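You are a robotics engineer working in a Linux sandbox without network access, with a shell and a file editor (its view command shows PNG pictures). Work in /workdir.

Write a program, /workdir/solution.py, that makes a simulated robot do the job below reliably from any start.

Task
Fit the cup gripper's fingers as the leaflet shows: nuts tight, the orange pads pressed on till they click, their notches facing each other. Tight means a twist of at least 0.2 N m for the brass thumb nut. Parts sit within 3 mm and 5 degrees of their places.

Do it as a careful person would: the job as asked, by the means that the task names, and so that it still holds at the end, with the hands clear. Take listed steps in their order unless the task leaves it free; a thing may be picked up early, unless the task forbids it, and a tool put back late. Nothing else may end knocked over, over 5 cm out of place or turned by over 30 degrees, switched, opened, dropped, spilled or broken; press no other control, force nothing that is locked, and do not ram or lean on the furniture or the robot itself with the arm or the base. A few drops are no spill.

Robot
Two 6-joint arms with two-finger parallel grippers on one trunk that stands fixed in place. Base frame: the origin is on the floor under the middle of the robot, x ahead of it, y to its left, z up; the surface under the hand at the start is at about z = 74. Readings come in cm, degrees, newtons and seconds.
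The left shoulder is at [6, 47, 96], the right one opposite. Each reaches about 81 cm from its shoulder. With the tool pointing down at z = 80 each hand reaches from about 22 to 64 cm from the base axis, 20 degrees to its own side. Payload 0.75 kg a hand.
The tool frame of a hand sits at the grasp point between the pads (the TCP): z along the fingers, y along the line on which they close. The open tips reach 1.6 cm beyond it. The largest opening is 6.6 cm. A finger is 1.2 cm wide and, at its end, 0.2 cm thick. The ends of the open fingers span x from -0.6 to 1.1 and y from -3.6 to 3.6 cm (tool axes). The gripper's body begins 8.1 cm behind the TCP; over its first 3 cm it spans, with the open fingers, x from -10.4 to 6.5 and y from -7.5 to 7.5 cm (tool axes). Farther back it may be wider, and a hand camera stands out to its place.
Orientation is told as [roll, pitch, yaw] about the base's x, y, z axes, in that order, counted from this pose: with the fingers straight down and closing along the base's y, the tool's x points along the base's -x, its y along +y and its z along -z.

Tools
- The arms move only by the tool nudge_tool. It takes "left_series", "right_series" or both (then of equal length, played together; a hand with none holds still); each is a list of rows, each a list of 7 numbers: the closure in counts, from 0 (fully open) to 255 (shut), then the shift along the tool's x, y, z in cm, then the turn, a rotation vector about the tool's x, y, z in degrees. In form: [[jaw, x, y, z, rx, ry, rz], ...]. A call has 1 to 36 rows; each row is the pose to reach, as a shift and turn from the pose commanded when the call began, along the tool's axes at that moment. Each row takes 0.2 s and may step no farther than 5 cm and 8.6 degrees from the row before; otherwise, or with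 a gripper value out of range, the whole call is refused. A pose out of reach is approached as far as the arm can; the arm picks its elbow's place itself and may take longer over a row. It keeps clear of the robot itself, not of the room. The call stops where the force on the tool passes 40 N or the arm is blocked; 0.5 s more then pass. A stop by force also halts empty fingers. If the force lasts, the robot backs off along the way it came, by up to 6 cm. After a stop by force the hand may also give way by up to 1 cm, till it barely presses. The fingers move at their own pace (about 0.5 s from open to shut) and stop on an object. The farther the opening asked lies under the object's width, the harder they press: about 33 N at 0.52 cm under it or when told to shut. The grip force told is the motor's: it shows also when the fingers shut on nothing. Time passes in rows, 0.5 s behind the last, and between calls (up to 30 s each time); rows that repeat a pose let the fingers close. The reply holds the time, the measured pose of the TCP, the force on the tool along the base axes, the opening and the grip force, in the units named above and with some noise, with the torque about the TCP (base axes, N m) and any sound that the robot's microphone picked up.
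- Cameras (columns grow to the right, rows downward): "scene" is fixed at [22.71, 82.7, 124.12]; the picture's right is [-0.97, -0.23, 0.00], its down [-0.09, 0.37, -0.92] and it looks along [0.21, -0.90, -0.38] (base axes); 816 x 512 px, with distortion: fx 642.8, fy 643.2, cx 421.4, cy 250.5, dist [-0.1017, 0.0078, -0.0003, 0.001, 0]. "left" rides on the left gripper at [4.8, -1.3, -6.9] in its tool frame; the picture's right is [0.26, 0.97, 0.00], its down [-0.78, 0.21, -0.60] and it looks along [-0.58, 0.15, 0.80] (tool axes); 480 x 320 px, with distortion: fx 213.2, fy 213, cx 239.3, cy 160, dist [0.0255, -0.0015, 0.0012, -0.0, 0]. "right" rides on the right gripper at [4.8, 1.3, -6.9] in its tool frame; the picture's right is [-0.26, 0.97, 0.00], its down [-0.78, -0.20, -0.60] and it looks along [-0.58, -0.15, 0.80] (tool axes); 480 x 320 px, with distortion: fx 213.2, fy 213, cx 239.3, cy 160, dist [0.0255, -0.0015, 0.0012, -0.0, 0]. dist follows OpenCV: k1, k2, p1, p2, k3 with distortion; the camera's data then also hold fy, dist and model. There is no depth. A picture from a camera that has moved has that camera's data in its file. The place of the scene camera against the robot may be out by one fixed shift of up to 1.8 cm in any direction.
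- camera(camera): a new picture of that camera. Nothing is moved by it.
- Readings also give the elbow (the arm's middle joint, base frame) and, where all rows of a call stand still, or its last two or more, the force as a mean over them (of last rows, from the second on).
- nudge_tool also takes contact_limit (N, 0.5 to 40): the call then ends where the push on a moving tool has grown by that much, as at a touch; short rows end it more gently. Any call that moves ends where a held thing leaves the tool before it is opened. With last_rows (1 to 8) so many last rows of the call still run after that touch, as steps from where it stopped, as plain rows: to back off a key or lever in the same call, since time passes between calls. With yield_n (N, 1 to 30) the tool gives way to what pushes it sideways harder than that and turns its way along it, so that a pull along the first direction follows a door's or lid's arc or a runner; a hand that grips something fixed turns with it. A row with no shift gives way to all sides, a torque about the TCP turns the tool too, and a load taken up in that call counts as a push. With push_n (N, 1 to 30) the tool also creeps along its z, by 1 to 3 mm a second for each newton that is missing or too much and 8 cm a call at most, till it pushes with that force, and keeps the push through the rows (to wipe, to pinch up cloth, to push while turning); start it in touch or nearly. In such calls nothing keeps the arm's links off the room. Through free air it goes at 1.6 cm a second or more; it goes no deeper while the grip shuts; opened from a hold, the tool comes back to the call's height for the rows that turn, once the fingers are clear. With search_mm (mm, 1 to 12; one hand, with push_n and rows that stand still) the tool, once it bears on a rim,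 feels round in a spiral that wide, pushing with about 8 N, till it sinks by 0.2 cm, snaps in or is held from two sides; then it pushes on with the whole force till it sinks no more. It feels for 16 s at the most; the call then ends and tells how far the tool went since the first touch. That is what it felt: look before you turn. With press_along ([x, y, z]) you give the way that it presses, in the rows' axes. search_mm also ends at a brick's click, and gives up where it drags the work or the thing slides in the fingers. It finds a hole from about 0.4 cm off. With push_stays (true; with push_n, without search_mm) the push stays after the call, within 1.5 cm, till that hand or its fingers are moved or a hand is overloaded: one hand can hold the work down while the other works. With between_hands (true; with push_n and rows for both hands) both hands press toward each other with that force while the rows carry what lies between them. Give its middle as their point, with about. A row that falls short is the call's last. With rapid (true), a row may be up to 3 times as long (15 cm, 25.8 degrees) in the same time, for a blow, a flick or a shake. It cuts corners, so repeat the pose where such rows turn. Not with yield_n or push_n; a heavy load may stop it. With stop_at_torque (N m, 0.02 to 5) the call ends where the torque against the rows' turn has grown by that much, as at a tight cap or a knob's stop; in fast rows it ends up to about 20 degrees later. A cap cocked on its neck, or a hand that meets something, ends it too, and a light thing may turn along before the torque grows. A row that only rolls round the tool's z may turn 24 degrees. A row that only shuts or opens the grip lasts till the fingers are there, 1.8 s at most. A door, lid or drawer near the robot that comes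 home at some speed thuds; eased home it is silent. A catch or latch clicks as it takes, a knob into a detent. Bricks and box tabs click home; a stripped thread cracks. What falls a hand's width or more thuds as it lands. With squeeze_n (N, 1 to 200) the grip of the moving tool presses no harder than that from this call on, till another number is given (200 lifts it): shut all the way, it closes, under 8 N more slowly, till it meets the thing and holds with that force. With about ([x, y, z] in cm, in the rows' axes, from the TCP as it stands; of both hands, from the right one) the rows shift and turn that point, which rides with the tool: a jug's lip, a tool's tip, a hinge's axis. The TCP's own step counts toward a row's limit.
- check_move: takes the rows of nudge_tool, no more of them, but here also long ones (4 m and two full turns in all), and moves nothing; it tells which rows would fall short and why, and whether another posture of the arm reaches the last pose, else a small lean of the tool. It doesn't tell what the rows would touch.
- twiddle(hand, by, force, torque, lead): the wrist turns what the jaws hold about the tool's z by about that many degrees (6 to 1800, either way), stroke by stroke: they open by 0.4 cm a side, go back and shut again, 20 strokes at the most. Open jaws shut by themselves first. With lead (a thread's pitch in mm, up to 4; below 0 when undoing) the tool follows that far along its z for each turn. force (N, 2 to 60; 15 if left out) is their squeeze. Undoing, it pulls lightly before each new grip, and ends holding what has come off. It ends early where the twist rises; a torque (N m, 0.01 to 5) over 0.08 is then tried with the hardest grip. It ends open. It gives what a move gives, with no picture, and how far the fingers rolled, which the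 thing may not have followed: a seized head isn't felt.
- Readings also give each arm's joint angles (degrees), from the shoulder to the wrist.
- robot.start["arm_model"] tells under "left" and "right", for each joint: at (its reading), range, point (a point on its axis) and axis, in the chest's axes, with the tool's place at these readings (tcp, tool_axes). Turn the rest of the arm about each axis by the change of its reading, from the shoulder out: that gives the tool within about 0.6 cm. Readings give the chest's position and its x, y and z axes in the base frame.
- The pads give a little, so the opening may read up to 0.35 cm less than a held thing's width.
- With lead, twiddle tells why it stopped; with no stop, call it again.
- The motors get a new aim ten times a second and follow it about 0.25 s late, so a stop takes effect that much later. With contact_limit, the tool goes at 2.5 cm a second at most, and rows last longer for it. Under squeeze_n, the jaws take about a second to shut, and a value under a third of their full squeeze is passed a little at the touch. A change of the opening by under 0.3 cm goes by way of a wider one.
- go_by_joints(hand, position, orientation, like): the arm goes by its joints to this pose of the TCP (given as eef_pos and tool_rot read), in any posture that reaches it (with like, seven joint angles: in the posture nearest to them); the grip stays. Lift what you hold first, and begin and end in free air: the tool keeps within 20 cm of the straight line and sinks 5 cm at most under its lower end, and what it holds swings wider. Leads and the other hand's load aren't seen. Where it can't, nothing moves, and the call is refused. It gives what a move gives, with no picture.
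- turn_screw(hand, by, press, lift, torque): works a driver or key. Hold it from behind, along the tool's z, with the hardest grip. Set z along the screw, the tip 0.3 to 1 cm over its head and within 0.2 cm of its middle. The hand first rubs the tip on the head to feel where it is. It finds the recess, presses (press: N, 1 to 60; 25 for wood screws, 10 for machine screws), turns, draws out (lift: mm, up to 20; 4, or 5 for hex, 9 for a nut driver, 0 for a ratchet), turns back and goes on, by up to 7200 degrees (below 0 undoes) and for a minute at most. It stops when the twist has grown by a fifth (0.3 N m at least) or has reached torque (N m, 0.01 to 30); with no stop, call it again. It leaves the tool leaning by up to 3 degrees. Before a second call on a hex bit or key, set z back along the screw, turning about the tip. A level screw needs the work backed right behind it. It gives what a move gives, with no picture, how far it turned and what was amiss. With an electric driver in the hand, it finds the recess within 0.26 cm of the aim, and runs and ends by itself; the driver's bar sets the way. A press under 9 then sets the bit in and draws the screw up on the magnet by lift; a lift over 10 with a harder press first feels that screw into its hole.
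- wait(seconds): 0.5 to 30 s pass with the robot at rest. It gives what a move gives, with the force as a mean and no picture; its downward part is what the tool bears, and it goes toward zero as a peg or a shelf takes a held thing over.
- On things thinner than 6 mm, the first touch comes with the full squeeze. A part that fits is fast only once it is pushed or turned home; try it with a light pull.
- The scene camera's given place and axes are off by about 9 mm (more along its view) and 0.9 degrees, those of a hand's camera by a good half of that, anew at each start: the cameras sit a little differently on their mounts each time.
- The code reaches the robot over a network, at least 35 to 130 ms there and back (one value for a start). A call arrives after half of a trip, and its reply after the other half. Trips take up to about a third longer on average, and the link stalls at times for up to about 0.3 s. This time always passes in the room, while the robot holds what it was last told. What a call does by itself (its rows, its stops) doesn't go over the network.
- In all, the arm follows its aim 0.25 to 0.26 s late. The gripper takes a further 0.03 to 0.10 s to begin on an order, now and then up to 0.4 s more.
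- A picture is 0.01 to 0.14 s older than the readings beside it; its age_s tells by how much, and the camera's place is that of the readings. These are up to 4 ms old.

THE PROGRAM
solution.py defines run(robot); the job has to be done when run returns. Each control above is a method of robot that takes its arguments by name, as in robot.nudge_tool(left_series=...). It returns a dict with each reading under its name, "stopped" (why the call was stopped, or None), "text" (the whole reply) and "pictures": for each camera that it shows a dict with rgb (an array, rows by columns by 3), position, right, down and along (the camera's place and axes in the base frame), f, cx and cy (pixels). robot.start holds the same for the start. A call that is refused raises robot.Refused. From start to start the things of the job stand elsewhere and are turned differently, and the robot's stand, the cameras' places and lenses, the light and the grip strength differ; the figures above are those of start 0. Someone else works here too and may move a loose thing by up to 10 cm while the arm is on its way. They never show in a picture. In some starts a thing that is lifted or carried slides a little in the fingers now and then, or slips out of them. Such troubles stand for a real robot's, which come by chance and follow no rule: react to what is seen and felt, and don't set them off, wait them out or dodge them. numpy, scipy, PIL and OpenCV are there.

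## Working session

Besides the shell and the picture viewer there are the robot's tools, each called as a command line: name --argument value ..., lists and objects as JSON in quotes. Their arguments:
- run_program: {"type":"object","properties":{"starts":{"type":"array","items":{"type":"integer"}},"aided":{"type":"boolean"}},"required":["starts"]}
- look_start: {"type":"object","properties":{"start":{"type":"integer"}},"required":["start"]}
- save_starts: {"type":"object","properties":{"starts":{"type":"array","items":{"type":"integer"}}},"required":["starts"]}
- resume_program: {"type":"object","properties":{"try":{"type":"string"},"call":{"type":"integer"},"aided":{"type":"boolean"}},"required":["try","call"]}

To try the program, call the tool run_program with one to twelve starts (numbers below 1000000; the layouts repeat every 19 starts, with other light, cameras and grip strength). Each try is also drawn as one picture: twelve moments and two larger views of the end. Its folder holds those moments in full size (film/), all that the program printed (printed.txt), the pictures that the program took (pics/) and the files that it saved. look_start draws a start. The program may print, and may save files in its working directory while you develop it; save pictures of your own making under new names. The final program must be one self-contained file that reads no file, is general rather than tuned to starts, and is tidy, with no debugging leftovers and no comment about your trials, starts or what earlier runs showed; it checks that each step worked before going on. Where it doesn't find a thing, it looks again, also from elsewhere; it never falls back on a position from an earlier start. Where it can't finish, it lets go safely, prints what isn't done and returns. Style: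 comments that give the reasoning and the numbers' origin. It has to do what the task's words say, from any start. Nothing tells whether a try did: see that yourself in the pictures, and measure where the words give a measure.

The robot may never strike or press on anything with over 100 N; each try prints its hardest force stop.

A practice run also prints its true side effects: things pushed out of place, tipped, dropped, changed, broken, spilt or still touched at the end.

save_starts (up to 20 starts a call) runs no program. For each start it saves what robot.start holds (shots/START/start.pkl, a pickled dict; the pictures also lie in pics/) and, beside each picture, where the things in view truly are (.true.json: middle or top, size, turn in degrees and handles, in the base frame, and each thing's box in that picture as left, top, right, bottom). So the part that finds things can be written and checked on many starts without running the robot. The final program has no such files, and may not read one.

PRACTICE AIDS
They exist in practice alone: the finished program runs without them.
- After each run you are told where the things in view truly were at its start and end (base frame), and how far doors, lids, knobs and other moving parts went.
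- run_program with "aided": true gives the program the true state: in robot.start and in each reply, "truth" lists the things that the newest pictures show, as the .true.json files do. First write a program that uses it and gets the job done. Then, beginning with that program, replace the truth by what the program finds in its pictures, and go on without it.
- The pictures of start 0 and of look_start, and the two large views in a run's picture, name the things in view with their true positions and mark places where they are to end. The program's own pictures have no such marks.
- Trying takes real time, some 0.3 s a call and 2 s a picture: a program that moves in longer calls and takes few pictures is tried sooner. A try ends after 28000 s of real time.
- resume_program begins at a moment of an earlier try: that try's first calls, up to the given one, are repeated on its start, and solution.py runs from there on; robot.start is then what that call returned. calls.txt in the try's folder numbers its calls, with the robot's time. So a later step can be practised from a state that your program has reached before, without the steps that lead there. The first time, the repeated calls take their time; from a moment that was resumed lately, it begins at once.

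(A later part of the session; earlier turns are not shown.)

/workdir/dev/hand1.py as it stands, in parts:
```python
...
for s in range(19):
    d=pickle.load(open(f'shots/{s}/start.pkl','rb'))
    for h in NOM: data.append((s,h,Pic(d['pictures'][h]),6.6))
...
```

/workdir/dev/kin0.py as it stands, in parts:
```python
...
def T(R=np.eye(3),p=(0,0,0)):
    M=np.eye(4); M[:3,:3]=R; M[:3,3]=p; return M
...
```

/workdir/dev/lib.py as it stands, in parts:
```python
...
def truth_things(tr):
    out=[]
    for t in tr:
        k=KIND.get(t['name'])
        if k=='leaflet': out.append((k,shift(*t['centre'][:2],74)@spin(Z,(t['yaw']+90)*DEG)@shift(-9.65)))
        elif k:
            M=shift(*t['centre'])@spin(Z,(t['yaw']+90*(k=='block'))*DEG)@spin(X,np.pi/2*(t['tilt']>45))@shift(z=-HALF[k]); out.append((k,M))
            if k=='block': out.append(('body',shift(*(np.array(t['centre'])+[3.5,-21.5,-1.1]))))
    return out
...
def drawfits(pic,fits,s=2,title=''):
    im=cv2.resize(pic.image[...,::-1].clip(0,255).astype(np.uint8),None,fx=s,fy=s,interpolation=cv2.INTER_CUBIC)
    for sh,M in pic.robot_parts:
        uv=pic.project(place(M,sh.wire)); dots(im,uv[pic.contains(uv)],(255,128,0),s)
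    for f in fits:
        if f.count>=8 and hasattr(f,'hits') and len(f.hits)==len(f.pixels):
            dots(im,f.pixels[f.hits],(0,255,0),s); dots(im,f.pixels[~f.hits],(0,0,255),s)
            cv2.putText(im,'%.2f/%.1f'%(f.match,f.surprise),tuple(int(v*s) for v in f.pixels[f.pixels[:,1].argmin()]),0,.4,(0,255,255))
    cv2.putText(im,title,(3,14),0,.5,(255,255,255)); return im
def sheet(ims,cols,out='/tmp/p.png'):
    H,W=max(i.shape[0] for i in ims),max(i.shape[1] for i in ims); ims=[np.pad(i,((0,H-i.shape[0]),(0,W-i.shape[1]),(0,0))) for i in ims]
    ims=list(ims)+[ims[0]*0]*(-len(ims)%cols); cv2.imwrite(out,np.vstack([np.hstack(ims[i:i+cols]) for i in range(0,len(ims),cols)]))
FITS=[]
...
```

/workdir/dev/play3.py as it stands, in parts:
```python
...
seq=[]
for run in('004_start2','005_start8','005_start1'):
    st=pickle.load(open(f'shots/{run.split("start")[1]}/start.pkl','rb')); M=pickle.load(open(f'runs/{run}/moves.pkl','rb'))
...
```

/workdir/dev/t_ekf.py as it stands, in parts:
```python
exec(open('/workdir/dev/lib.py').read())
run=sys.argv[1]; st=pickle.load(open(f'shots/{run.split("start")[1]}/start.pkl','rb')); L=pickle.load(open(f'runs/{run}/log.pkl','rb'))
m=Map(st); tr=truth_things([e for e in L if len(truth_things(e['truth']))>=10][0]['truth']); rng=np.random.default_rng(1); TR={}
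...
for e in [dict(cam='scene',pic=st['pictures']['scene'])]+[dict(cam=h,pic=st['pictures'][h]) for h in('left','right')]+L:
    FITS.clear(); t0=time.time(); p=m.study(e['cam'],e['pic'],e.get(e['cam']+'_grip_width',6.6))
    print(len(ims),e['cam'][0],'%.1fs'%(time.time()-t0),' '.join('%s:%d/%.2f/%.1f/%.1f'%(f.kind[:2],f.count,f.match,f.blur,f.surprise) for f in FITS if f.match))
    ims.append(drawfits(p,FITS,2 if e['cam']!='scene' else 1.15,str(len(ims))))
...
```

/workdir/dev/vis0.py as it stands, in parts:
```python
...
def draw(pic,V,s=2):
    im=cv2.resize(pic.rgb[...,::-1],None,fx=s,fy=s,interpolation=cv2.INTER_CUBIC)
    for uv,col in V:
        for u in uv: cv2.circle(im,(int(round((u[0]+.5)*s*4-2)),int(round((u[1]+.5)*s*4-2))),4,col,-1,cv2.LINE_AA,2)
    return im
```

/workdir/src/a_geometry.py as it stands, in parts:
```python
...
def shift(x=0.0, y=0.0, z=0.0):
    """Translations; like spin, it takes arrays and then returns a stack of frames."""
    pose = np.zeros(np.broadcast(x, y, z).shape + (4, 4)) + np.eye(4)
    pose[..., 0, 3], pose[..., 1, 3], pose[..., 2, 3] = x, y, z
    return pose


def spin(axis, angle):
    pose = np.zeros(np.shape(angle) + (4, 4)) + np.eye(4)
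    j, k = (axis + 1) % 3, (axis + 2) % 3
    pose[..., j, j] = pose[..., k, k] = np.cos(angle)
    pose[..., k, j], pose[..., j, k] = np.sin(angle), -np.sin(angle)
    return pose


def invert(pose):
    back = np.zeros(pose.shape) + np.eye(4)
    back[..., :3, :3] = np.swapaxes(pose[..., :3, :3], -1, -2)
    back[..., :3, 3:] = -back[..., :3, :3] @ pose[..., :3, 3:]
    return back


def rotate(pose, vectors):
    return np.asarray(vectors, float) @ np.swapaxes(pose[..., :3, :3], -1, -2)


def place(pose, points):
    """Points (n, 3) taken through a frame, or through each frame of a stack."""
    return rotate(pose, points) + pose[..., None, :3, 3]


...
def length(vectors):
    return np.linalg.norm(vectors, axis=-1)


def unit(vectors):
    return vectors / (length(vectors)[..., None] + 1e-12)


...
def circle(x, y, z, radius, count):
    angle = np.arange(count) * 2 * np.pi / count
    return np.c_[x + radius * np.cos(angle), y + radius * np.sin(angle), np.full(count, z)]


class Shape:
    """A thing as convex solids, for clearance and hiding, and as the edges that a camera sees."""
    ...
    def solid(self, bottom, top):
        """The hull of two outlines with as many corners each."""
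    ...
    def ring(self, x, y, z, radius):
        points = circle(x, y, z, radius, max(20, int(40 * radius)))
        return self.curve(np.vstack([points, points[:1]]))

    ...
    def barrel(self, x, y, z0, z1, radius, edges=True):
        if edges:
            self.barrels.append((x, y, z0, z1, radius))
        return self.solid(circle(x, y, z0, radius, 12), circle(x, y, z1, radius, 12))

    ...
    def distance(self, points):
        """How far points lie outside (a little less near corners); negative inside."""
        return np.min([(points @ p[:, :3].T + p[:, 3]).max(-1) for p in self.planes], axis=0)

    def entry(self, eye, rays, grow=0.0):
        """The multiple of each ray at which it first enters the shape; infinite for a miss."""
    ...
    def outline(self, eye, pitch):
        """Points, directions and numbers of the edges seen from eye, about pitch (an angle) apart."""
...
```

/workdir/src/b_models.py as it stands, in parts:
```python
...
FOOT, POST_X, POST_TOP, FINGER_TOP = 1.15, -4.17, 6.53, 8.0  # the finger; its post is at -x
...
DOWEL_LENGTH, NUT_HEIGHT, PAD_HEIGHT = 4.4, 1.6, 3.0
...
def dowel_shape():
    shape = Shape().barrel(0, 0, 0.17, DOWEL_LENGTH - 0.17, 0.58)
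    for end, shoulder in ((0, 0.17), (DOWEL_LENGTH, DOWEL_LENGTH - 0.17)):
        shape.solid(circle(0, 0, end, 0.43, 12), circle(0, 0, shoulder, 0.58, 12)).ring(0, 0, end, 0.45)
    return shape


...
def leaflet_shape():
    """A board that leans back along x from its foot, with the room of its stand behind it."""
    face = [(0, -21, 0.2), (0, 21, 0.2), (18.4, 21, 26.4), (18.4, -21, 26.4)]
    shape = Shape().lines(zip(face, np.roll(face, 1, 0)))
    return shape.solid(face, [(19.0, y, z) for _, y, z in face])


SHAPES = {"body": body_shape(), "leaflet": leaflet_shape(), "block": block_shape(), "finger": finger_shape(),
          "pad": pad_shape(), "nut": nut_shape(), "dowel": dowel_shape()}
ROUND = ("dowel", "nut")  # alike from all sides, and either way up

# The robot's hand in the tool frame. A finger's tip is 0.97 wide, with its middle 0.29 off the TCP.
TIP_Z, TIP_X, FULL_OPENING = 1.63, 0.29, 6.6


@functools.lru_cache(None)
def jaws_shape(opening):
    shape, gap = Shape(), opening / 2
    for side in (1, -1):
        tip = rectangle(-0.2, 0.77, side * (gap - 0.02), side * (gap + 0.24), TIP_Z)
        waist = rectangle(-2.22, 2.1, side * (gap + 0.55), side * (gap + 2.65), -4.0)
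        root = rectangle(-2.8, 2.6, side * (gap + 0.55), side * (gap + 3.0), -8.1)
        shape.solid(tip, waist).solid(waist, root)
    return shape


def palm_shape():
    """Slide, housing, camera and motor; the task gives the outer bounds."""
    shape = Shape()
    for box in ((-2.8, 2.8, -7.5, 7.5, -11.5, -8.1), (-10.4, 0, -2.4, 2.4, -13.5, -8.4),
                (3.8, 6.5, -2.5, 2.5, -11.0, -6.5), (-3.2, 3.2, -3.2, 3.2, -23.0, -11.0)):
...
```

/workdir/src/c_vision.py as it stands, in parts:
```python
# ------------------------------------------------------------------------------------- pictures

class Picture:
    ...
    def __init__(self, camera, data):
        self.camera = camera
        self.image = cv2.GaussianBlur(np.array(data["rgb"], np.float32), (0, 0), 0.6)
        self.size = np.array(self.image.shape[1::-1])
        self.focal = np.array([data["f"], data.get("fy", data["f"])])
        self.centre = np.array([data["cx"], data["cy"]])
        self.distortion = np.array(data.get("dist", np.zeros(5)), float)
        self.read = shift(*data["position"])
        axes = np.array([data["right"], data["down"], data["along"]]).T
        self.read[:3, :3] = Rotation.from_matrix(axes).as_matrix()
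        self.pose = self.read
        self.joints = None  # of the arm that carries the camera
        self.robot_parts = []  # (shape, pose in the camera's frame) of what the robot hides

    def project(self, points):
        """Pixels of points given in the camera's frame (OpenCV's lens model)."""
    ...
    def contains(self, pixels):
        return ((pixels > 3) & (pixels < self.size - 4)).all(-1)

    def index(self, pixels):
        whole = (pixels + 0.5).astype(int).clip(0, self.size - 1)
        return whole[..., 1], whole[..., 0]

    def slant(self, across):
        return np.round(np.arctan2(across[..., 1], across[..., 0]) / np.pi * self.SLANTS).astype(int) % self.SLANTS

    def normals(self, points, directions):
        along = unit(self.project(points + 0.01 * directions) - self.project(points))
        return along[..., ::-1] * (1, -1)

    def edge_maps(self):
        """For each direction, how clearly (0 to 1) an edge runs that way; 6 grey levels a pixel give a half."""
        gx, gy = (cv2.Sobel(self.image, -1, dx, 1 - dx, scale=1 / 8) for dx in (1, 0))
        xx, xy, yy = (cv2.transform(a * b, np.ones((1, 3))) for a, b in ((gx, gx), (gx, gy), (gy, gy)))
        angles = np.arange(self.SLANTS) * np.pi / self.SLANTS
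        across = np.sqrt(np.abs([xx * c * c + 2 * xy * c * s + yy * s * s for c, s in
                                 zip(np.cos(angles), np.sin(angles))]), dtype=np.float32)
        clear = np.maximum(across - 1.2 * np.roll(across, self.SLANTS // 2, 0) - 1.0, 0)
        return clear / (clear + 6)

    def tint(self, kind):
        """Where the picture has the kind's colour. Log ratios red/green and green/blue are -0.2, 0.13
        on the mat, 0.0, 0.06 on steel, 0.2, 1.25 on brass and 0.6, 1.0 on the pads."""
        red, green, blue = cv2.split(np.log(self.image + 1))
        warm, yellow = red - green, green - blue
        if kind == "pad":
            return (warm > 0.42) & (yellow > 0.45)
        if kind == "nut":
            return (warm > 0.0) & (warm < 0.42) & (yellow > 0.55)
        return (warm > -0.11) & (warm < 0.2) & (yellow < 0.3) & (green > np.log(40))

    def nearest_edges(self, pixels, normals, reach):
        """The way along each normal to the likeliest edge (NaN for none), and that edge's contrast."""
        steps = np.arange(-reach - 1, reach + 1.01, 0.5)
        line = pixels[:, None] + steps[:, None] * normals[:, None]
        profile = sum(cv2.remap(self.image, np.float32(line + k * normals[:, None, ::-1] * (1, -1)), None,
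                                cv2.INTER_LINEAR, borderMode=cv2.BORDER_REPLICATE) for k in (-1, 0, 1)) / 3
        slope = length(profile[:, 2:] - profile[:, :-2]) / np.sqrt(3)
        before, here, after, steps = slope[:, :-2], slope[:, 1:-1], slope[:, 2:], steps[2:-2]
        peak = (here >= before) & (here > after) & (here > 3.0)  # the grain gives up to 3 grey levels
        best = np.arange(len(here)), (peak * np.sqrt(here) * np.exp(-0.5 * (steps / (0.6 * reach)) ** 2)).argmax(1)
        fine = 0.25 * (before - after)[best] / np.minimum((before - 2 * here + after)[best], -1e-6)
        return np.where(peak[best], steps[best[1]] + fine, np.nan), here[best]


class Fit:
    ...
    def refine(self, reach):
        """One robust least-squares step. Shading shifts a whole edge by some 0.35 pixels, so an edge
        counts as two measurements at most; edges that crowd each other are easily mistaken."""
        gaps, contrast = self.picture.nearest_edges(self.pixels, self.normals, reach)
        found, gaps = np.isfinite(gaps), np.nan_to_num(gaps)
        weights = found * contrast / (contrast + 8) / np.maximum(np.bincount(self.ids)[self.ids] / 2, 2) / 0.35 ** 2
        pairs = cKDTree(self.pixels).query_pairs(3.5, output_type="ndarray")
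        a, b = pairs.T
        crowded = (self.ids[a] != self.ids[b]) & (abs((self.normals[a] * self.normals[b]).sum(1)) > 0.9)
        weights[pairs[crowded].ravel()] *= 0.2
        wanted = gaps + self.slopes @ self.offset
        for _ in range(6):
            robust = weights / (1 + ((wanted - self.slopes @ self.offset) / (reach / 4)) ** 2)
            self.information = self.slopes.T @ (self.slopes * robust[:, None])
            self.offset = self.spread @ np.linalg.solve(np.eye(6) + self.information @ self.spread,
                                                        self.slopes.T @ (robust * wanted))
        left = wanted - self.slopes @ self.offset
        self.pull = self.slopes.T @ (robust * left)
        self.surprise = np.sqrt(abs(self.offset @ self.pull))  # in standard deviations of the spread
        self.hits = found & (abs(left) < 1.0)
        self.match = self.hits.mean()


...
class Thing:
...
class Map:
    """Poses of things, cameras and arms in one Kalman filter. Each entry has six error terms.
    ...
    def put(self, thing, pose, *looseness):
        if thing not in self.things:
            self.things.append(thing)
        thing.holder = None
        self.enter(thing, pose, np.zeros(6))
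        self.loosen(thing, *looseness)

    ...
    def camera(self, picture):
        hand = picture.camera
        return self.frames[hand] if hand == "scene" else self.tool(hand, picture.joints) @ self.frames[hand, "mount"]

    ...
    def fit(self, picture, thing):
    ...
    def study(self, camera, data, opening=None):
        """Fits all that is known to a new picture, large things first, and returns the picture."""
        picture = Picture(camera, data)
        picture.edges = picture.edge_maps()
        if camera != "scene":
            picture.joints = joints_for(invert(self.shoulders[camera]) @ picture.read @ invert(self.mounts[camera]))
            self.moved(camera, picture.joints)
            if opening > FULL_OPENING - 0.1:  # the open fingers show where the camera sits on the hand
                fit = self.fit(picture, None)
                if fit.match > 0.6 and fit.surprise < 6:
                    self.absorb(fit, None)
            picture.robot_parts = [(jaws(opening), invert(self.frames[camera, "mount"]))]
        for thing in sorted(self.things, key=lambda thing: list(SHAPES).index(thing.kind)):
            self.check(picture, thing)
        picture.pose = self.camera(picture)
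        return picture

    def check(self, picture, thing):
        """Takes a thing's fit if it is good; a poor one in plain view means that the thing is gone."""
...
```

View /tmp/p.png

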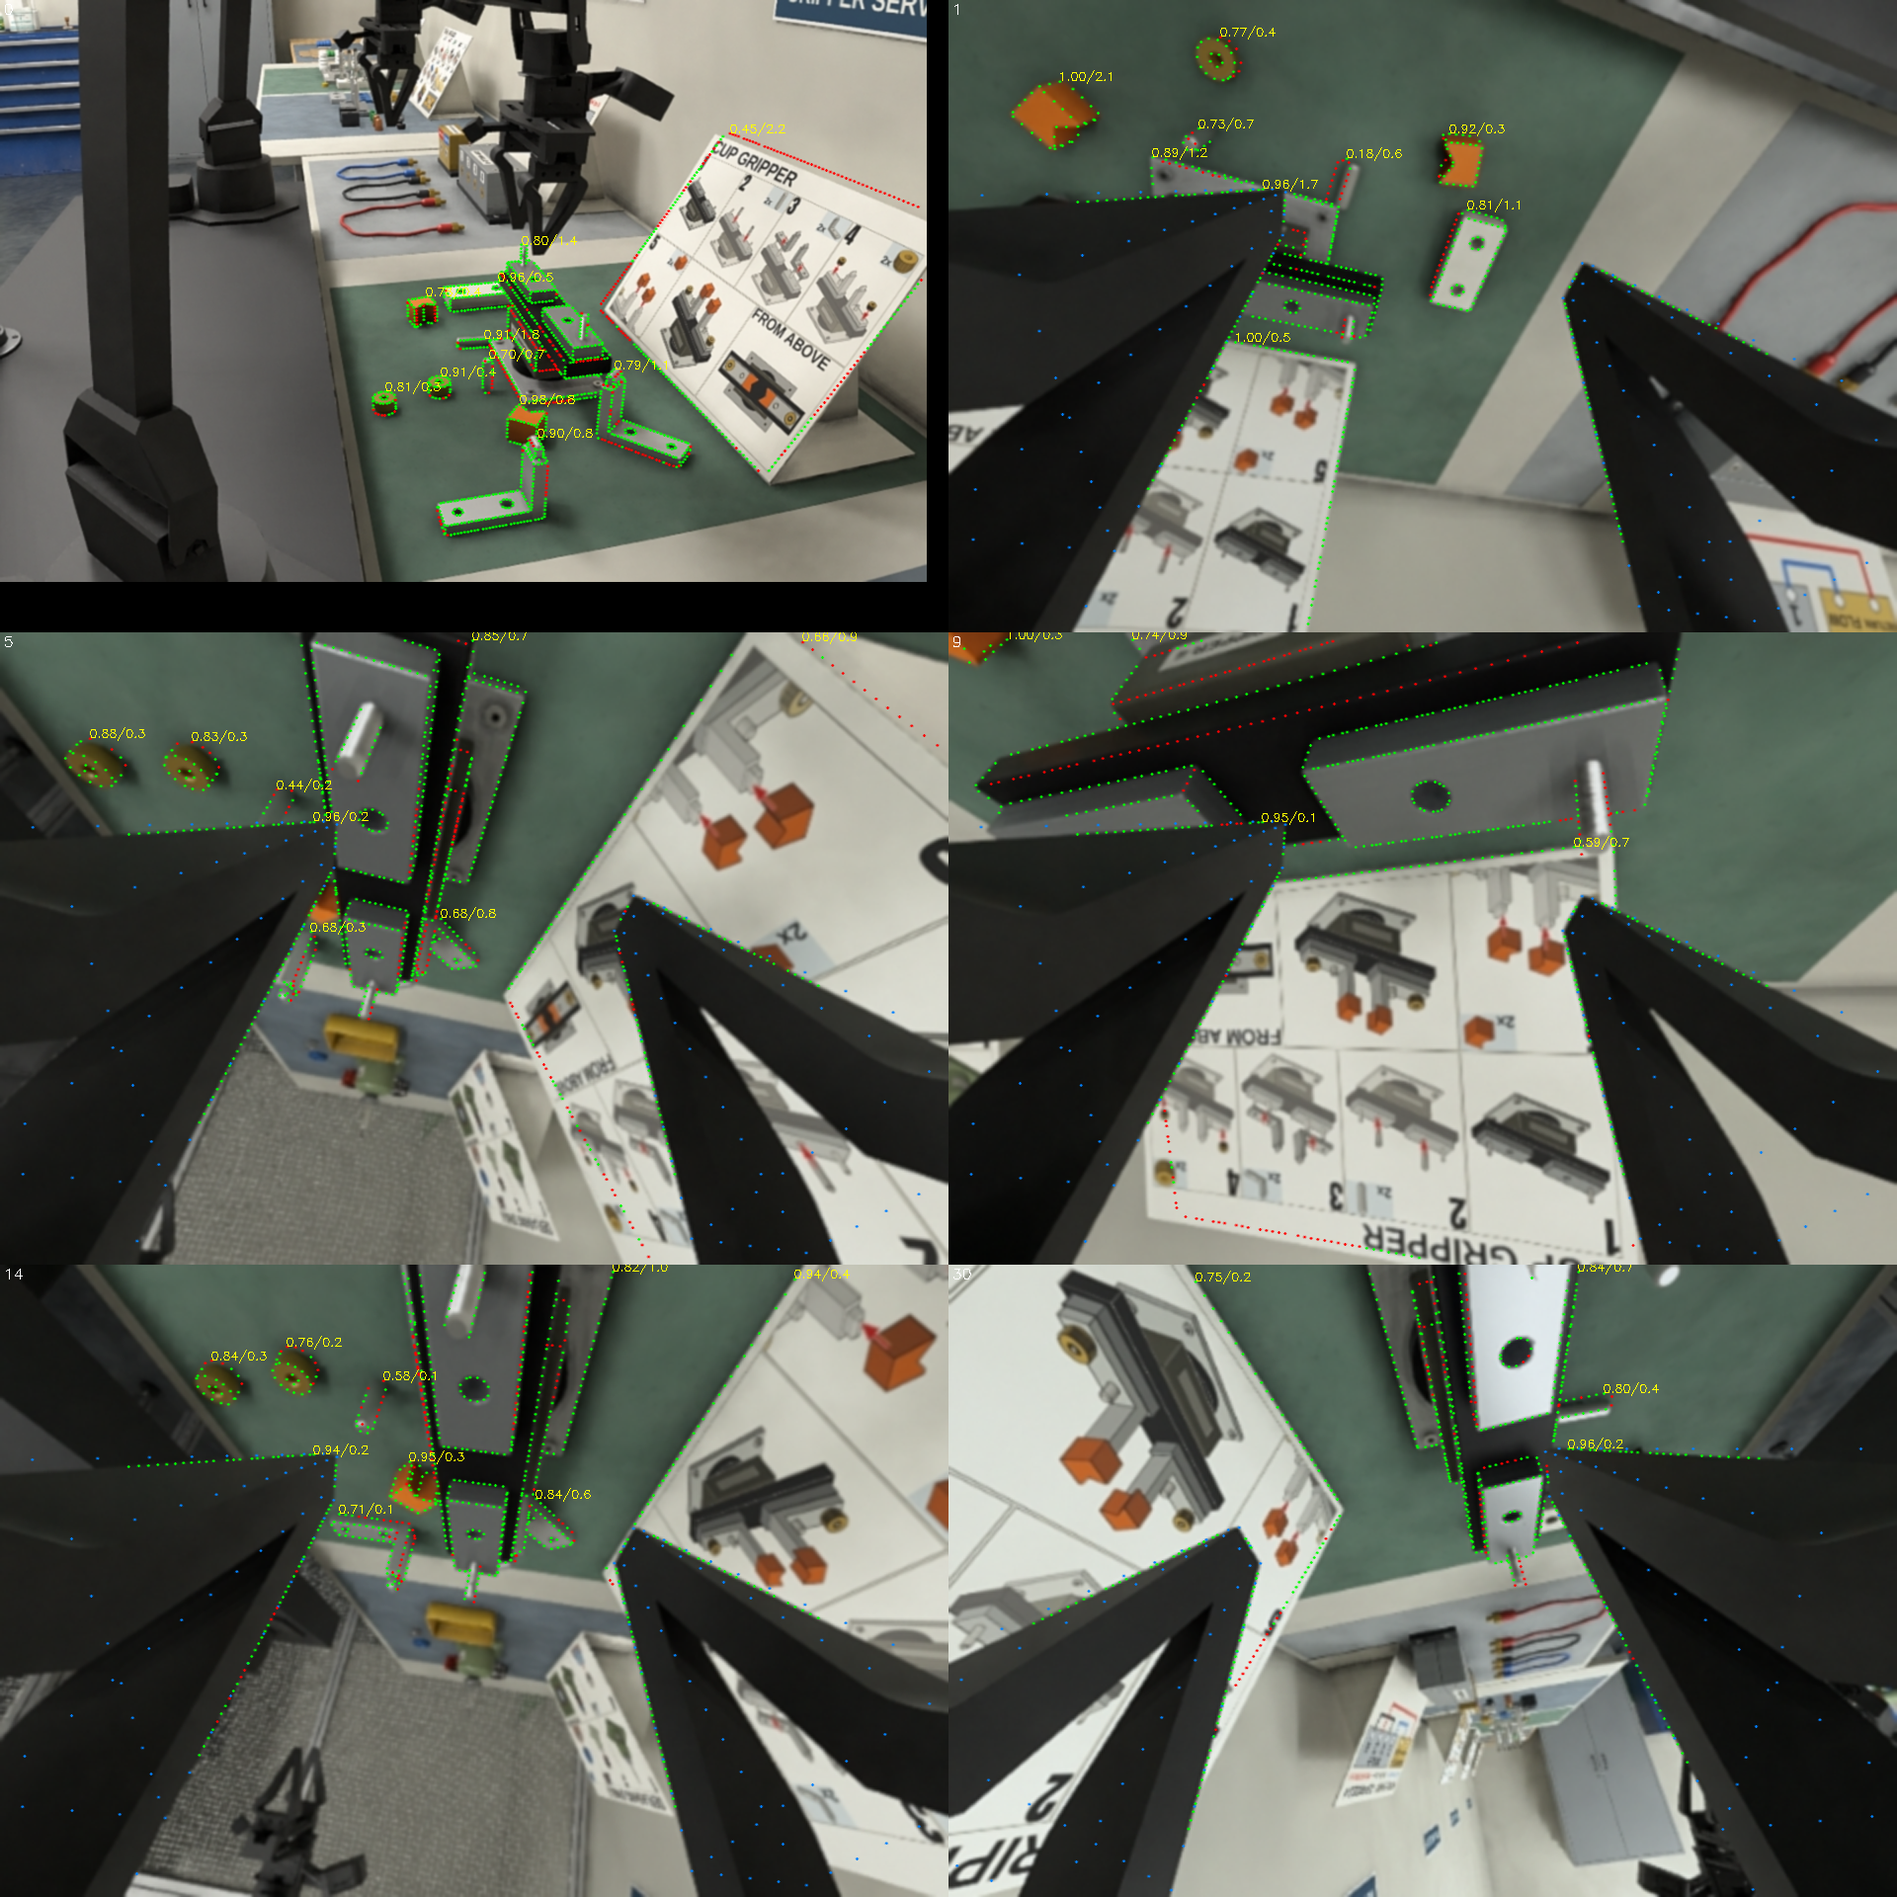

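```bash
cd /workdir && cat > dev/t_chroma.py <<'E'
exec(open('/workdir/dev/lib.py').read())
ims=[]
for f,box in(('runs/005_start8/pics/061_left.png',(150,150,310,310)),('runs/005_start8/pics/000_left.png',(60,20,220,180)),('shots/2/pics/000_left.png',(90,30,250,190)),('shots/18/pics/000_left.png',(100,0,260,160))):
    im=cv2.imread(f)[box[1]:box[3],box[0]:box[2]]; a=cv2.GaussianBlur(im.astype(np.float32),(0,0),.6); b,g,r=cv2.split(a)
    w=(g-(r*.7+b*.3))/(g+r*.7+b*.3+30)
    ims+=[cv2.resize(im,None,fx=3,fy=3,interpolation=cv2.INTER_NEAREST),cv2.resize(cv2.merge([(128+w*1000).clip(0,255).astype(np.uint8)]*3),None,fx=3,fy=3,interpolation=cv2.INTER_NEAREST)]
sheet(ims,4)
E
python3 dev/t_chroma.py
cat > dev/t_leaf.py <<'E'
exec(open('/workdir/dev/lib.py').read())
run='004_start2'; st=pickle.load(open(f'shots/2/start.pkl','rb')); L=pickle.load(open(f'runs/{run}/log.pkl','rb'))
m=Map(st); tr=truth_things([e for e in L if len(truth_things(e['truth']))>=10][0]['truth'])
for k,M in tr:
    if k=='leaflet': LM=M
    elif k!='dowel': m.put(Thing(k),M,.1,.03,.2*DEG,2*DEG)
P=[m.study(e['cam'],e['pic'],e.get(e['cam']+'_grip_width',6.6)) for e in [dict(cam='scene',pic=st['pictures']['scene'])]+[dict(cam=h,pic=st['pictures'][h]) for h in('left','right')]+L][8:]
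def score(p):
    x0,z0,x1,z1,w,y,a=p; face=np.array([(x0,-w,z0),(x0,w,z0),(x1,w,z1),(x1,-w,z1)]); tot=0
    pts=np.vstack([np.linspace(u,v,60) for u,v in zip(face,np.roll(face,1,0))]); d=np.repeat(unit(np.roll(face,1,0)-face),60,0)
    for pic in P:
        M=invert(pic.pose)@LM@shift(y=y)@spin(Z,a*.05); q=place(M,pts); uv=pic.project(q); k=pic.contains(uv)&(pic.image[pic.index(uv)].max(1)>50)
        tot+=pic.edges[(pic.slant(pic.normals(q,rotate(M,d))),*pic.index(uv))][k].sum()
    return tot
rng=np.random.default_rng(0); mu=np.array([0,.2,16.5,26.4,21,0,0]); C=np.diag([.2,.1,1.2,.3,.15,.2,.1])**2
for i in range(9):
    S=rng.multivariate_normal(mu,C,200); sc=np.array([score(s) for s in S]); b=S[np.argsort(-sc)[:20]]; mu=b[:5].mean(0); C=np.cov(b.T)*1.3; print(sc.max(),mu)
E
python3 dev/t_leaf.py
```

```text
2648.37 [ 0.17  0.2  15.4  26.49 21.13 -0.01 -0.07]
2796.605 [ 0.19  0.21 15.17 26.51 21.12  0.02 -0.1 ]
2790.9956 [ 0.15  0.3  15.22 26.46 21.11  0.09 -0.14]
2817.8735 [ 0.16  0.26 15.13 26.51 21.11  0.09 -0.17]
2824.1013 [ 0.15  0.3  15.06 26.51 21.08  0.11 -0.19]
2828.4907 [ 0.15  0.31 15.09 26.51 21.07  0.14 -0.21]
2829.733 [ 0.16  0.3  15.08 26.51 21.07  0.14 -0.21]
2831.3398 [ 0.17  0.31 15.09 26.51 21.08  0.13 -0.2 ]
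2831.9988 [ 0.17  0.3  15.09 26.51 21.08  0.13 -0.2 ]
```

View /tmp/p.png

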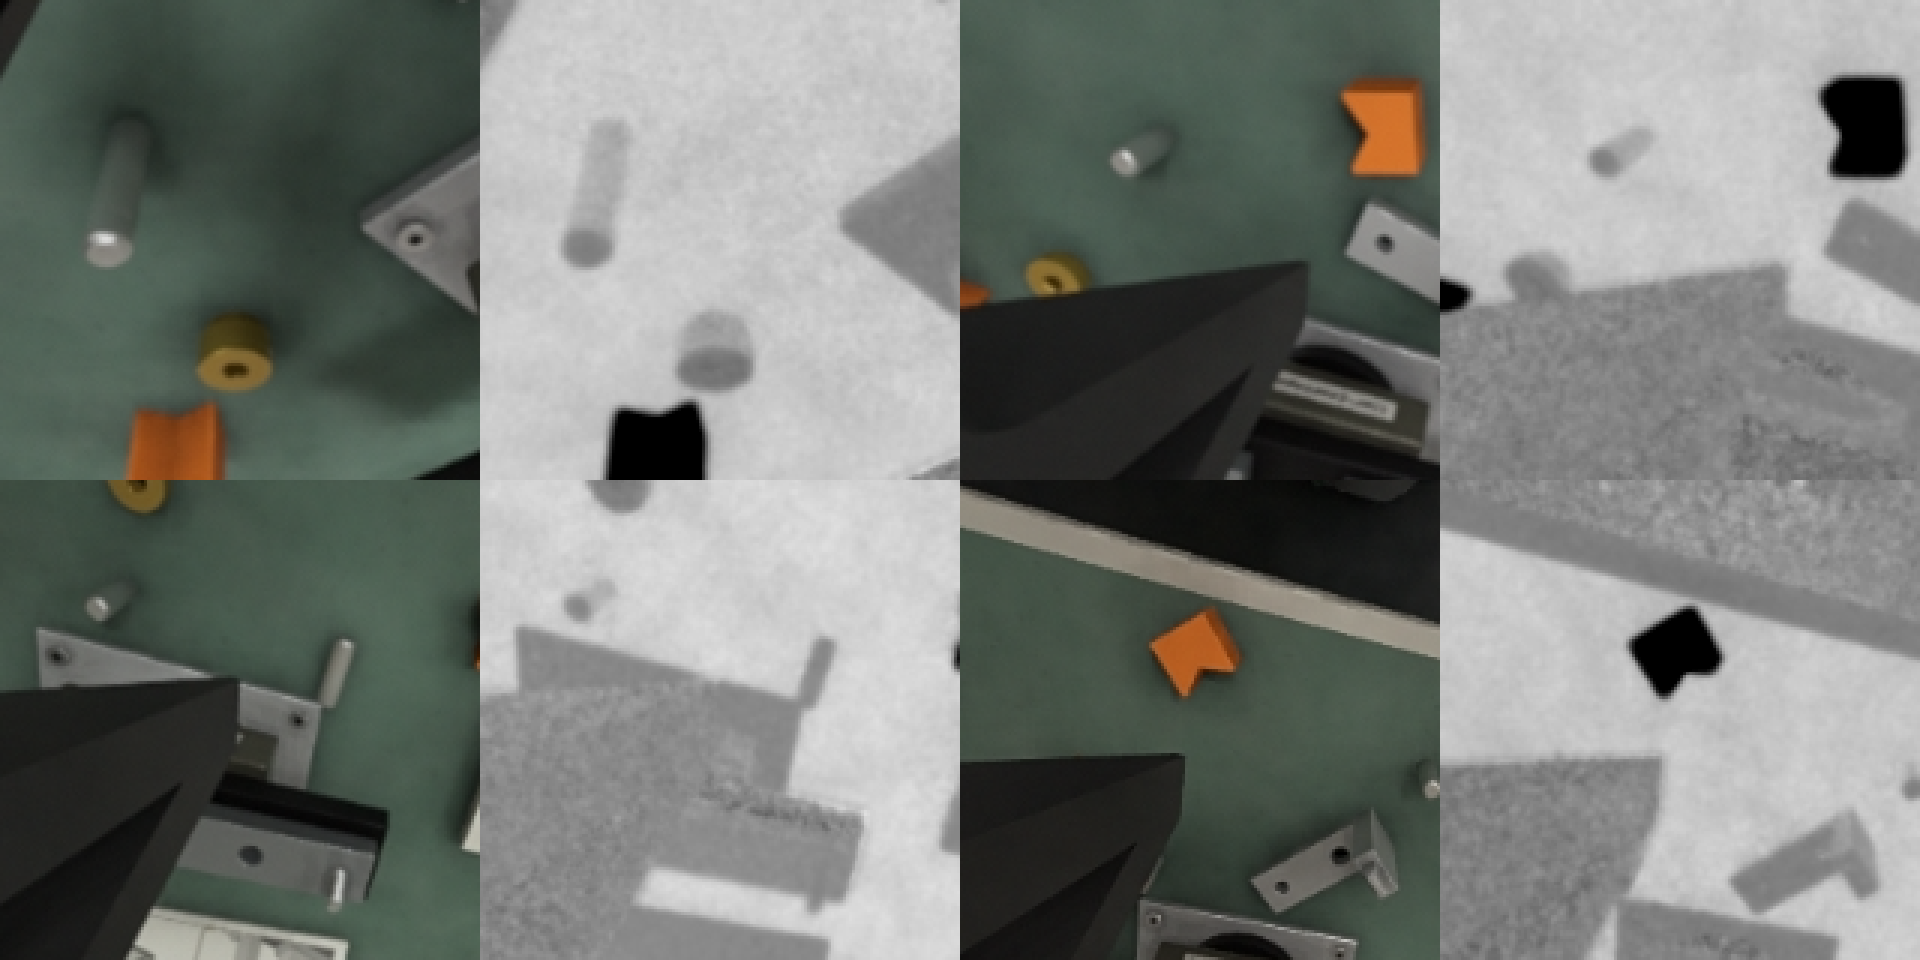

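```bash
cd /workdir && python3 - <<'E'
import re
p='src/b_models.py'; s=open(p).read()
s=s.replace('''    face = [(0, -21, 0.2), (0, 21, 0.2), (18.4, 21, 26.4), (18.4, -21, 26.4)]''','''    face = [(0, -21.08, 0.3), (0, 21.08, 0.3), (14.93, 21.08, 26.5), (14.93, -21.08, 26.5)]''')
s=s.replace('''    return shape.solid(face, [(19.0, y, z) for _, y, z in face])''','''    return shape.solid(face, [(x + 0.3, y, z - 0.2) for x, y, z in face[:1] * 0] or [(15.2, y, z) for _, y, z in face])'''.replace("[(x + 0.3, y, z - 0.2) for x, y, z in face[:1] * 0] or ",""))
s=s.replace('''    shape = Shape().barrel(0, 0, 0.17, DOWEL_LENGTH - 0.17, 0.58)
    for end, shoulder in ((0, 0.17), (DOWEL_LENGTH, DOWEL_LENGTH - 0.17)):
        shape.solid(circle(0, 0, end, 0.43, 12), circle(0, 0, shoulder, 0.58, 12)).ring(0, 0, end, 0.45)
    return shape
''','''    """Its rims are drawn half way up the chamfers, where the outline shows."""
    shape = Shape().barrel(0, 0, 0, DOWEL_LENGTH, 0.58)
    return shape.ring(0, 0, 0.04, 0.57).ring(0, 0, DOWEL_LENGTH - 0.02, 0.55)
''')
s=s.replace('''ROUND = ("dowel", "nut")  # alike from all sides, and either way up
''','''ROUND = ("dowel", "nut")  # alike from all sides, and either way up

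# Points well inside each kind, where its colour must show from any side.
CORES = {"body": [(0, 0, 5)] + [(0, y, 8.4) for y in (-11, -7, -3, 3, 7, 11)],
         "leaflet": [(x, y, 1.76 * x) for x in (3, 9) for y in (0, -19, 19)],
         "block": [(x, y, 1.1) for x in (0, -4, 4) for y in (0, -1.2, 1.2)],
         "finger": [(x, 0, 0.6) for x in (0.8, -3.5, 4.2)] + [(POST_X, 0, z) for z in (2.5, 4.2, 6)],
         "pad": [(0.4, y, z) for y in (0, -1, 1) for z in (1.5, 0.6, 2.4)],
         "nut": [(0.8, 0, 0.8), (-0.8, 0, 0.8), (0, 0.8, 0.8), (0, -0.8, 0.8)],
         "dowel": [(0, 0, z) for z in (2.2, 0.6, 1.4, 3.0, 3.8)]}


def rests(kind):
    """The ways a kind can lie on a table at height 0, upright first, its first core over the origin."""
    tips = {"dowel": [(Y, 90)], "nut": [(Y, 90)], "pad": [(X, 90), (X, -90), (Y, 90), (Y, -90), (X, 180)],
            "finger": [(X, 90), (X, -90), (Y, -90), (Y, 142.2)]}  # the last stands on tang and toe
    turned = [spin(axis, angle * DEG) for axis, angle in [(X, 0)] + tips.get(kind, [])]
    return [shift(*-place(pose, CORES[kind])[0, :2], -place(pose, SHAPES[kind].wire)[:, 2].min() * (i > 0)) @ pose
            for i, pose in enumerate(turned)]

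''')
open(p,'w').write(s)
p='src/c_vision.py'; s=open(p).read()
s=s.replace('''        self.image = cv2.GaussianBlur(np.array(data["rgb"], np.float32), (0, 0), 0.6)
''','''        self.rgb = cv2.GaussianBlur(np.array(data["rgb"], np.float32), (0, 0), 0.6)
        # Brightness, greenness and yellowness. Steel mirrors the mat and differs from it mostly in
        # greenness, which shadows hardly change, so that counts 3.5-fold.
        self.image = cv2.transform(self.rgb, np.array([[0.58, 0.58, 0.58], [-2.45, 3.5, -1.05], [0.7, 0, -0.7]]))
''')
s=s.replace("cv2.split(np.log(self.image + 1))","cv2.split(np.log(self.rgb + 1))")
s=s.replace('''        return (warm > -0.11) & (warm < 0.2) & (yellow < 0.3) & (green > np.log(40))
''','''        mat = np.median(warm[(warm < -0.12) & (yellow > 0.03)][::7].tolist() + [-0.2])
        return (warm > mat + 0.055) & (warm < 0.2) & (yellow < 0.35)
''')
s=s.replace("def nearest_edges(self, pixels, normals, reach):","def nearest_edges(self, pixels, normals, reach, shiny):")
s=s.replace('''        slope = length(profile[:, 2:] - profile[:, :-2]) / np.sqrt(3)
''','''        profile[..., 0] *= 0.35 if shiny else 1  # highlights make false edges
        slope = length(profile[:, 2:] - profile[:, :-2]) / np.sqrt(3)
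''')
s=s.replace("nearest_edges(self.pixels, self.normals, reach)","nearest_edges(self.pixels, self.normals, reach, self.shape is SHAPES[\"dowel\"])")
s=s.replace('''        self.robot_parts = []  # (shape, pose in the camera's frame) of what the robot hides
''','''        self.robot_parts = []  # (shape, pose in the camera's frame) of what the robot hides
        self.edges = self.edge_maps()
''').replace('''        picture.edges = picture.edge_maps()
''','')
s=s.replace("np.roll(across, self.SLANTS // 2, 0) - 1.0, 0)","np.roll(across, self.SLANTS // 2, 0) - 1.5, 0)")
s=s.replace('''    def nearest_edges(''','''    def depths(self, blockers):
        """For each pixel, how far the view is free of the (shape, pose in the camera's frame) pairs."""
        grid = np.mgrid[:self.size[1]:4, :self.size[0]:4][::-1].reshape(2, -1).T + 1.5
        lens = np.array([[self.focal[0], 0, self.centre[0]], [0, self.focal[1], self.centre[1]], [0, 0, 1]])
        rays = np.c_[cv2.undistortPoints(grid[:, None].copy(), lens, self.distortion)[:, 0], np.ones(len(grid))]
        depth = np.full(len(grid), 200.0)
        for shape, pose in blockers:
            back = invert(pose)
            depth = np.minimum(depth, shape.entry(back[:3, 3], rotate(back, rays), 0.1))
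        return np.float32(depth).reshape(-(-self.size[1] // 4), -1).repeat(4, 0).repeat(4, 1)

    def nearest_edges(''')
open(p,'w').write(s)
s=open('dev/lib.py').read().replace('pic.image[...,::-1]','pic.rgb[...,::-1]').replace('shift(-9.65)','shift(-9.5)'); open('dev/lib.py','w').write(s)
E
cat > src/d_search.py <<'E'
# ------------------------------------------------------------------------- searching in pictures

@functools.lru_cache(None)
def aspect(kind, bearing, elevation):
    """48 edge points and directions of a kind as seen from one side, given in steps of 15 degrees."""
    shape = SHAPES[kind]
    way = (spin(Z, bearing * 15 * DEG) @ spin(Y, -elevation * 15 * DEG))[:3, 0]
    points, directions, _ = shape.outline(shape.middle + way * (25 + 2 * shape.radius), shape.radius / 1500)
    chosen = np.linspace(0, len(points) - 1, 48).astype(int)
    return np.stack([points[chosen], directions[chosen]])


class Search:
    """Scores poses of one kind by colour and edges in several pictures at once. What is printed on
    the leaflet, or lines up by chance, fails in the views from other sides."""

    def __init__(self, kind, pictures, known):
        self.kind, self.known, self.views = kind, known, []
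        for picture in pictures:
            back = invert(picture.pose)
            depth = picture.depths(picture.robot_parts + [(shape, back @ pose) for shape, pose in known])
            if kind != "body":  # broad dark patches are the robot
                dark = np.uint8(picture.rgb.max(2) < 60)
                depth[cv2.morphologyEx(dark, cv2.MORPH_OPEN, np.ones((15, 15))) > 0] = 0
            self.views.append((picture, back, depth, picture.tint(kind)))

    @staticmethod
    def sights(picture, depth, points):
        """Pixel indices of points, and their weights: none if hidden, less if small in the picture."""
        pixels = picture.project(points)
        at = picture.index(pixels)
        seen = picture.contains(pixels) & (points[..., 2] > 1) & (points[..., 2] < depth[at])
        return at, seen * np.minimum(picture.focal[0] / 7 / np.maximum(points[..., 2], 1), 1)

    def colour(self, poses, cores):
        total, weight = 0, 0.15 * len(cores)
        for picture, back, depth, tint in self.views:
            at, seen = self.sights(picture, depth, place(back @ poses, cores))
            total, weight = total + (tint[at] * seen).sum(1), weight + seen.sum(1)
        return total / weight

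    def edges(self, poses, slack):
        """The mean clearness of the edges, each of which may lie slack pixels off."""
        total, weight = 0, 24  # half a view's worth of doubt
        for picture, back, depth, _ in self.views:
            maps = np.array([cv2.dilate(m, np.ones((2 * slack + 1,) * 2)) for m in picture.edges]) if slack else picture.edges
            seen_as = back @ poses
            eye = unit(invert(seen_as)[:, :3, 3] - SHAPES[self.kind].middle)
            sides = np.round(np.c_[np.arctan2(eye[:, 1], eye[:, 0]), np.arcsin(eye[:, 2])] / (15 * DEG)).astype(int)
            _, first, which = np.unique(sides @ (100, 1), return_index=True, return_inverse=True)
            table = np.array([aspect(self.kind, *sides[i].tolist()) for i in first])[which]
            points = place(seen_as, table[:, 0])
            at, seen = self.sights(picture, depth, points)
            slants = picture.slant(picture.normals(points, rotate(seen_as, table[:, 1])))
            total, weight = total + (maps[(slants, *at)] * seen).sum(1), weight + seen.sum(1)
        return total / weight

    def best(self, spots, rest):
        """The best score and pose of a kind lying one way on any of the spots, turned anyhow."""
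        cores, random = CORES[self.kind], np.random.default_rng(0)
        spots = spots[self.colour(shift(*spots.T) @ rest, cores[:1]) > 0.45]
        plain = self.kind in ROUND and rest[2, 2] > 0.9
        turns = np.zeros(1) if plain else np.arange(0, 360, 10) * DEG
        tries = np.c_[spots.repeat(len(turns), 0), np.tile(turns, len(spots))]

        def poses(tries):
            return shift(*tries[:, :3].T) @ spin(Z, tries[:, 3]) @ rest

        def top(tries, measure, count):
            scores = np.concatenate([measure(poses(tries[i:i + 20000])) for i in range(0, len(tries), 20000)])
            return tries[np.argsort(-scores)[:count]], scores.max()

        def merit(slack):
            return lambda poses: self.edges(poses, slack) * self.colour(poses, cores) * self.free(poses)

        if not len(tries):
            return 0.0, None
        colours = np.concatenate([self.colour(poses(tries[i:i + 20000]), cores) for i in range(0, len(tries), 20000)])
        tries = tries[colours >= 0.8 * colours.max()]
        tries, score = top(tries, merit(2), 30)
        for slack, step, count in ((1, 0.3, 10), (0, 0.15, 4), (0, 0.06, 1)):
            jitter = random.normal(0, step, (1200 // len(tries), len(tries), 4)) * (1, 1, 0, 0 if plain else 0.25)
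            tries, score = top(np.vstack([tries, *(tries + jitter)]), merit(slack), count)
        return score, poses(tries)[0]

    def free(self, poses):
        """Whether the poses leave the known things their room."""
        cores = place(poses, CORES[self.kind])
        return np.all([shape.distance(place(invert(pose), cores)).min(1) > 0.3 for shape, pose in self.known], axis=0)


E
cat > dev/t_find0.py <<'E'
exec(open('/workdir/dev/lib.py').read())
def grid(x0,x1,y0,y1,s): 
    g=np.mgrid[x0:x1:s,y0:y1:s].reshape(2,-1).T; return np.c_[g,np.full(len(g),TABLE)]
for s in map(int,sys.argv[1].split(',')):
    st=pickle.load(open(f'shots/{s}/start.pkl','rb')); tr=[]
    for f in glob.glob(f'shots/{s}/pics/*.true.json'):
        t=json.load(open(f)); tr+=truth_things(t if isinstance(t,list) else t['things'])
    m=Map(st); p=m.study('scene',st['pictures']['scene']); out=[s]; known=[]
    for kind,G in(('body',grid(30,70,-30,30,1.)),('leaflet',None)):
        t0=time.time()
        if G is None: G=grid(M[0,3]+5,M[0,3]+30,M[1,3]-22,M[1,3]+22,1.)
        sc,M=Search(kind,[p],known).best(G,rests(kind)[0]); T=[b for k,b in tr if k==kind]; t=Thing(kind); m.put(t,M,2,.02,.2*DEG,5*DEG); f=m.fit(p,t); m.check(p,t); p.pose=m.camera(p); M=m.pose(t); known.append((t.shape,M))
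        out+=[kind,'%.2f'%sc,(M[:2,3]-T[0][:2,3]) if T else M[:2,3],'%.0f'%(np.arctan2(M[1,0],M[0,0])/DEG),'%.2f'%f.match,'%.1fs'%(time.time()-t0)]
    for h in('left','right'): FITS.clear(); m.study(h,st['pictures'][h],6.6); out+=[' '.join('%s:%d/%.2f/%.1f'%(f.kind[:2],f.count,f.match,f.surprise) for f in FITS if f.match)]
    print(*out,flush=True)
E
export OMP_NUM_THREADS=1; (python3 dev/t_find0.py 0,1,2,3,4,5,6,7,8,9 > /tmp/o1 &  python3 dev/t_find0.py 10,11,12,13,14,15,16,17,18 > /tmp/o2; wait); cat /tmp/o1 /tmp/o2
```

```text
0 body 0.34 [-0.18  0.29] -180 0.83 0.8s leaflet 0.48 [65.18 -2.85] -3 1.00 0.7s ja:135/0.99/2.1 bo:181/0.92/1.3 le:58/1.00/0.7 ja:114/1.00/2.4 bo:159/0.92/0.8 le:60/1.00/0.6
1 body 0.25 [1.41 1.82] -180 0.83 0.9s leaflet 0.46 [63.21 16.66] 2 0.98 0.7s ja:124/0.97/0.8 bo:237/0.76/2.6 le:65/0.88/2.1 ja:126/0.99/1.0 bo:202/0.84/1.8 le:54/1.00/0.7
2 body 0.36 [ 0.2  -0.88] 180 0.80 0.9s leaflet 0.48 [ 0.09 -0.9 ] 0 1.00 0.7s ja:131/0.96/1.7 bo:189/0.90/1.4 le:53/1.00/1.2 ja:134/0.99/2.3 bo:234/0.73/1.0 le:61/1.00/1.1
3 body 0.34 [-1.57 -0.11] 179 0.78 0.7s leaflet 0.47 [ 64.49 -10.99] -6 1.00 0.7s ja:123/0.96/1.3 bo:214/0.82/1.2 le:44/1.00/1.8 ja:132/1.00/1.4 bo:245/0.84/1.0 le:86/1.00/1.2
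4 body 0.32 [-0.86  1.05] -180 0.80 0.5s leaflet 0.48 [-0.96  0.85] 8 1.00 0.7s ja:121/0.98/1.4 bo:261/0.87/3.5 le:9/1.00/0.8 ja:121/0.99/1.2 bo:121/0.88/1.5 le:64/1.00/0.5
5 body 0.27 [ 1.1  -0.65] -180 0.80 1.0s leaflet 0.40 [ 73.05 -12.57] 1 0.97 0.6s ja:111/0.95/2.8 bo:60/0.57/1.2 le:45/0.56/2.5 ja:127/0.94/0.7 bo:132/0.83/2.0 le:53/1.00/1.9
6 body 0.32 [-0.05  1.3 ] -1 0.76 0.7s leaflet 0.48 [67.02 13.89] -7 1.00 0.7s ja:139/0.96/2.0 bo:67/0.67/1.7 le:61/0.87/0.3 ja:132/0.95/2.8 bo:195/0.88/1.1 le:24/1.00/0.2
7 body 0.35 [-1.29 -0.12] 180 0.74 0.7s leaflet 0.47 [69.25  5.39] -3 0.98 0.8s ja:124/0.96/1.5 bo:135/0.88/2.2 le:50/1.00/1.9 ja:132/0.99/2.1 bo:101/0.66/3.2 le:50/0.76/0.7
8 body 0.35 [-2.59  0.94] -179 0.84 0.9s leaflet 0.36 [75.75 13.92] -63 0.73 0.7s ja:127/0.95/1.9 bo:258/0.81/2.9 le:36/0.42/1.6 ja:125/0.98/1.2 bo:160/0.91/1.5 le:31/0.48/4.2
9 body 0.31 [ 0.49 -0.11] -1 0.79 0.8s leaflet 0.48 [ 0.47 -0.15] 0 1.00 0.8s ja:132/1.00/1.4 bo:197/0.93/2.1 le:87/1.00/1.7 ja:110/0.98/3.2 bo:243/0.77/1.6 le:42/1.00/0.9
10 body 0.35 [ 2.54 -2.87] -179 0.81 0.7s leaflet 0.45 [ 2.6  -2.61] -1 1.00 0.6s ja:140/0.97/2.0 bo:144/0.80/2.7 le:48/0.88/2.1 ja:114/0.98/2.6 bo:316/0.80/2.0 le:97/1.00/1.4
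11 body 0.29 [2.19 3.26] -1 0.81 0.8s leaflet 0.44 [ 65.27 -17.58] -3 1.00 0.6s ja:117/0.96/2.3 bo:246/0.83/2.7 le:43/1.00/0.6 ja:124/0.97/1.1 bo:192/0.82/2.0 le:115/1.00/1.7
12 body 0.27 [1.57 0.44] 180 0.82 0.9s leaflet 0.48 [1.48 0.33] -0 1.00 0.6s ja:142/0.99/2.4 bo:355/0.74/1.8 le:61/1.00/0.7 ja:118/0.95/2.3 bo:185/0.94/3.3 le:76/1.00/2.3
13 body 0.27 [-0.38  1.58] -180 0.86 0.8s leaflet 0.43 [-0.42  1.62] -5 1.00 0.5s ja:122/0.98/1.7 bo:223/0.83/3.9 le:42/0.83/1.5 ja:123/0.98/1.5 bo:384/0.83/2.6 le:44/1.00/1.0
14 body 0.35 [ 2.29 -1.16] 180 0.84 0.8s leaflet 0.43 [69.08  0.13] 11 1.00 0.6s ja:115/1.00/1.9 bo:68/0.88/1.3 le:56/1.00/0.5 ja:136/0.99/2.3 bo:347/0.77/4.6 le:49/0.94/1.3
15 body 0.27 [-1.49  0.44] 1 0.80 0.8s leaflet 0.39 [62.97  9.74] 6 0.78 0.6s ja:133/0.99/1.9 bo:242/0.85/2.2 le:103/0.49/2.0 ja:116/0.97/1.7 bo:178/0.79/5.5
16 body 0.39 [-0.63 -0.34] -1 0.82 0.6s leaflet 0.29 [66.56  5.76] 7 0.63 0.6s ja:130/0.98/1.5 bo:103/0.84/0.8 le:53/0.92/1.4 ja:116/0.99/2.1 bo:173/0.89/0.9 le:33/1.00/2.6
17 body 0.37 [-0.32  0.77] 180 0.87 0.7s leaflet 0.47 [-0.5   0.68] 4 1.00 0.6s ja:133/0.98/2.1 bo:65/0.86/1.5 le:45/0.87/0.6 ja:132/0.98/1.4 bo:377/0.86/1.1 le:72/1.00/0.4
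18 body 0.20 [-0.01 -0.11] -180 0.81 0.6s leaflet 0.46 [70.7  -1.19] 3 1.00 0.6s ja:114/0.97/2.5 bo:301/0.87/0.7 le:59/1.00/0.9 ja:128/0.98/1.1 bo:58/0.91/0.8 le:52/1.00/0.9
```

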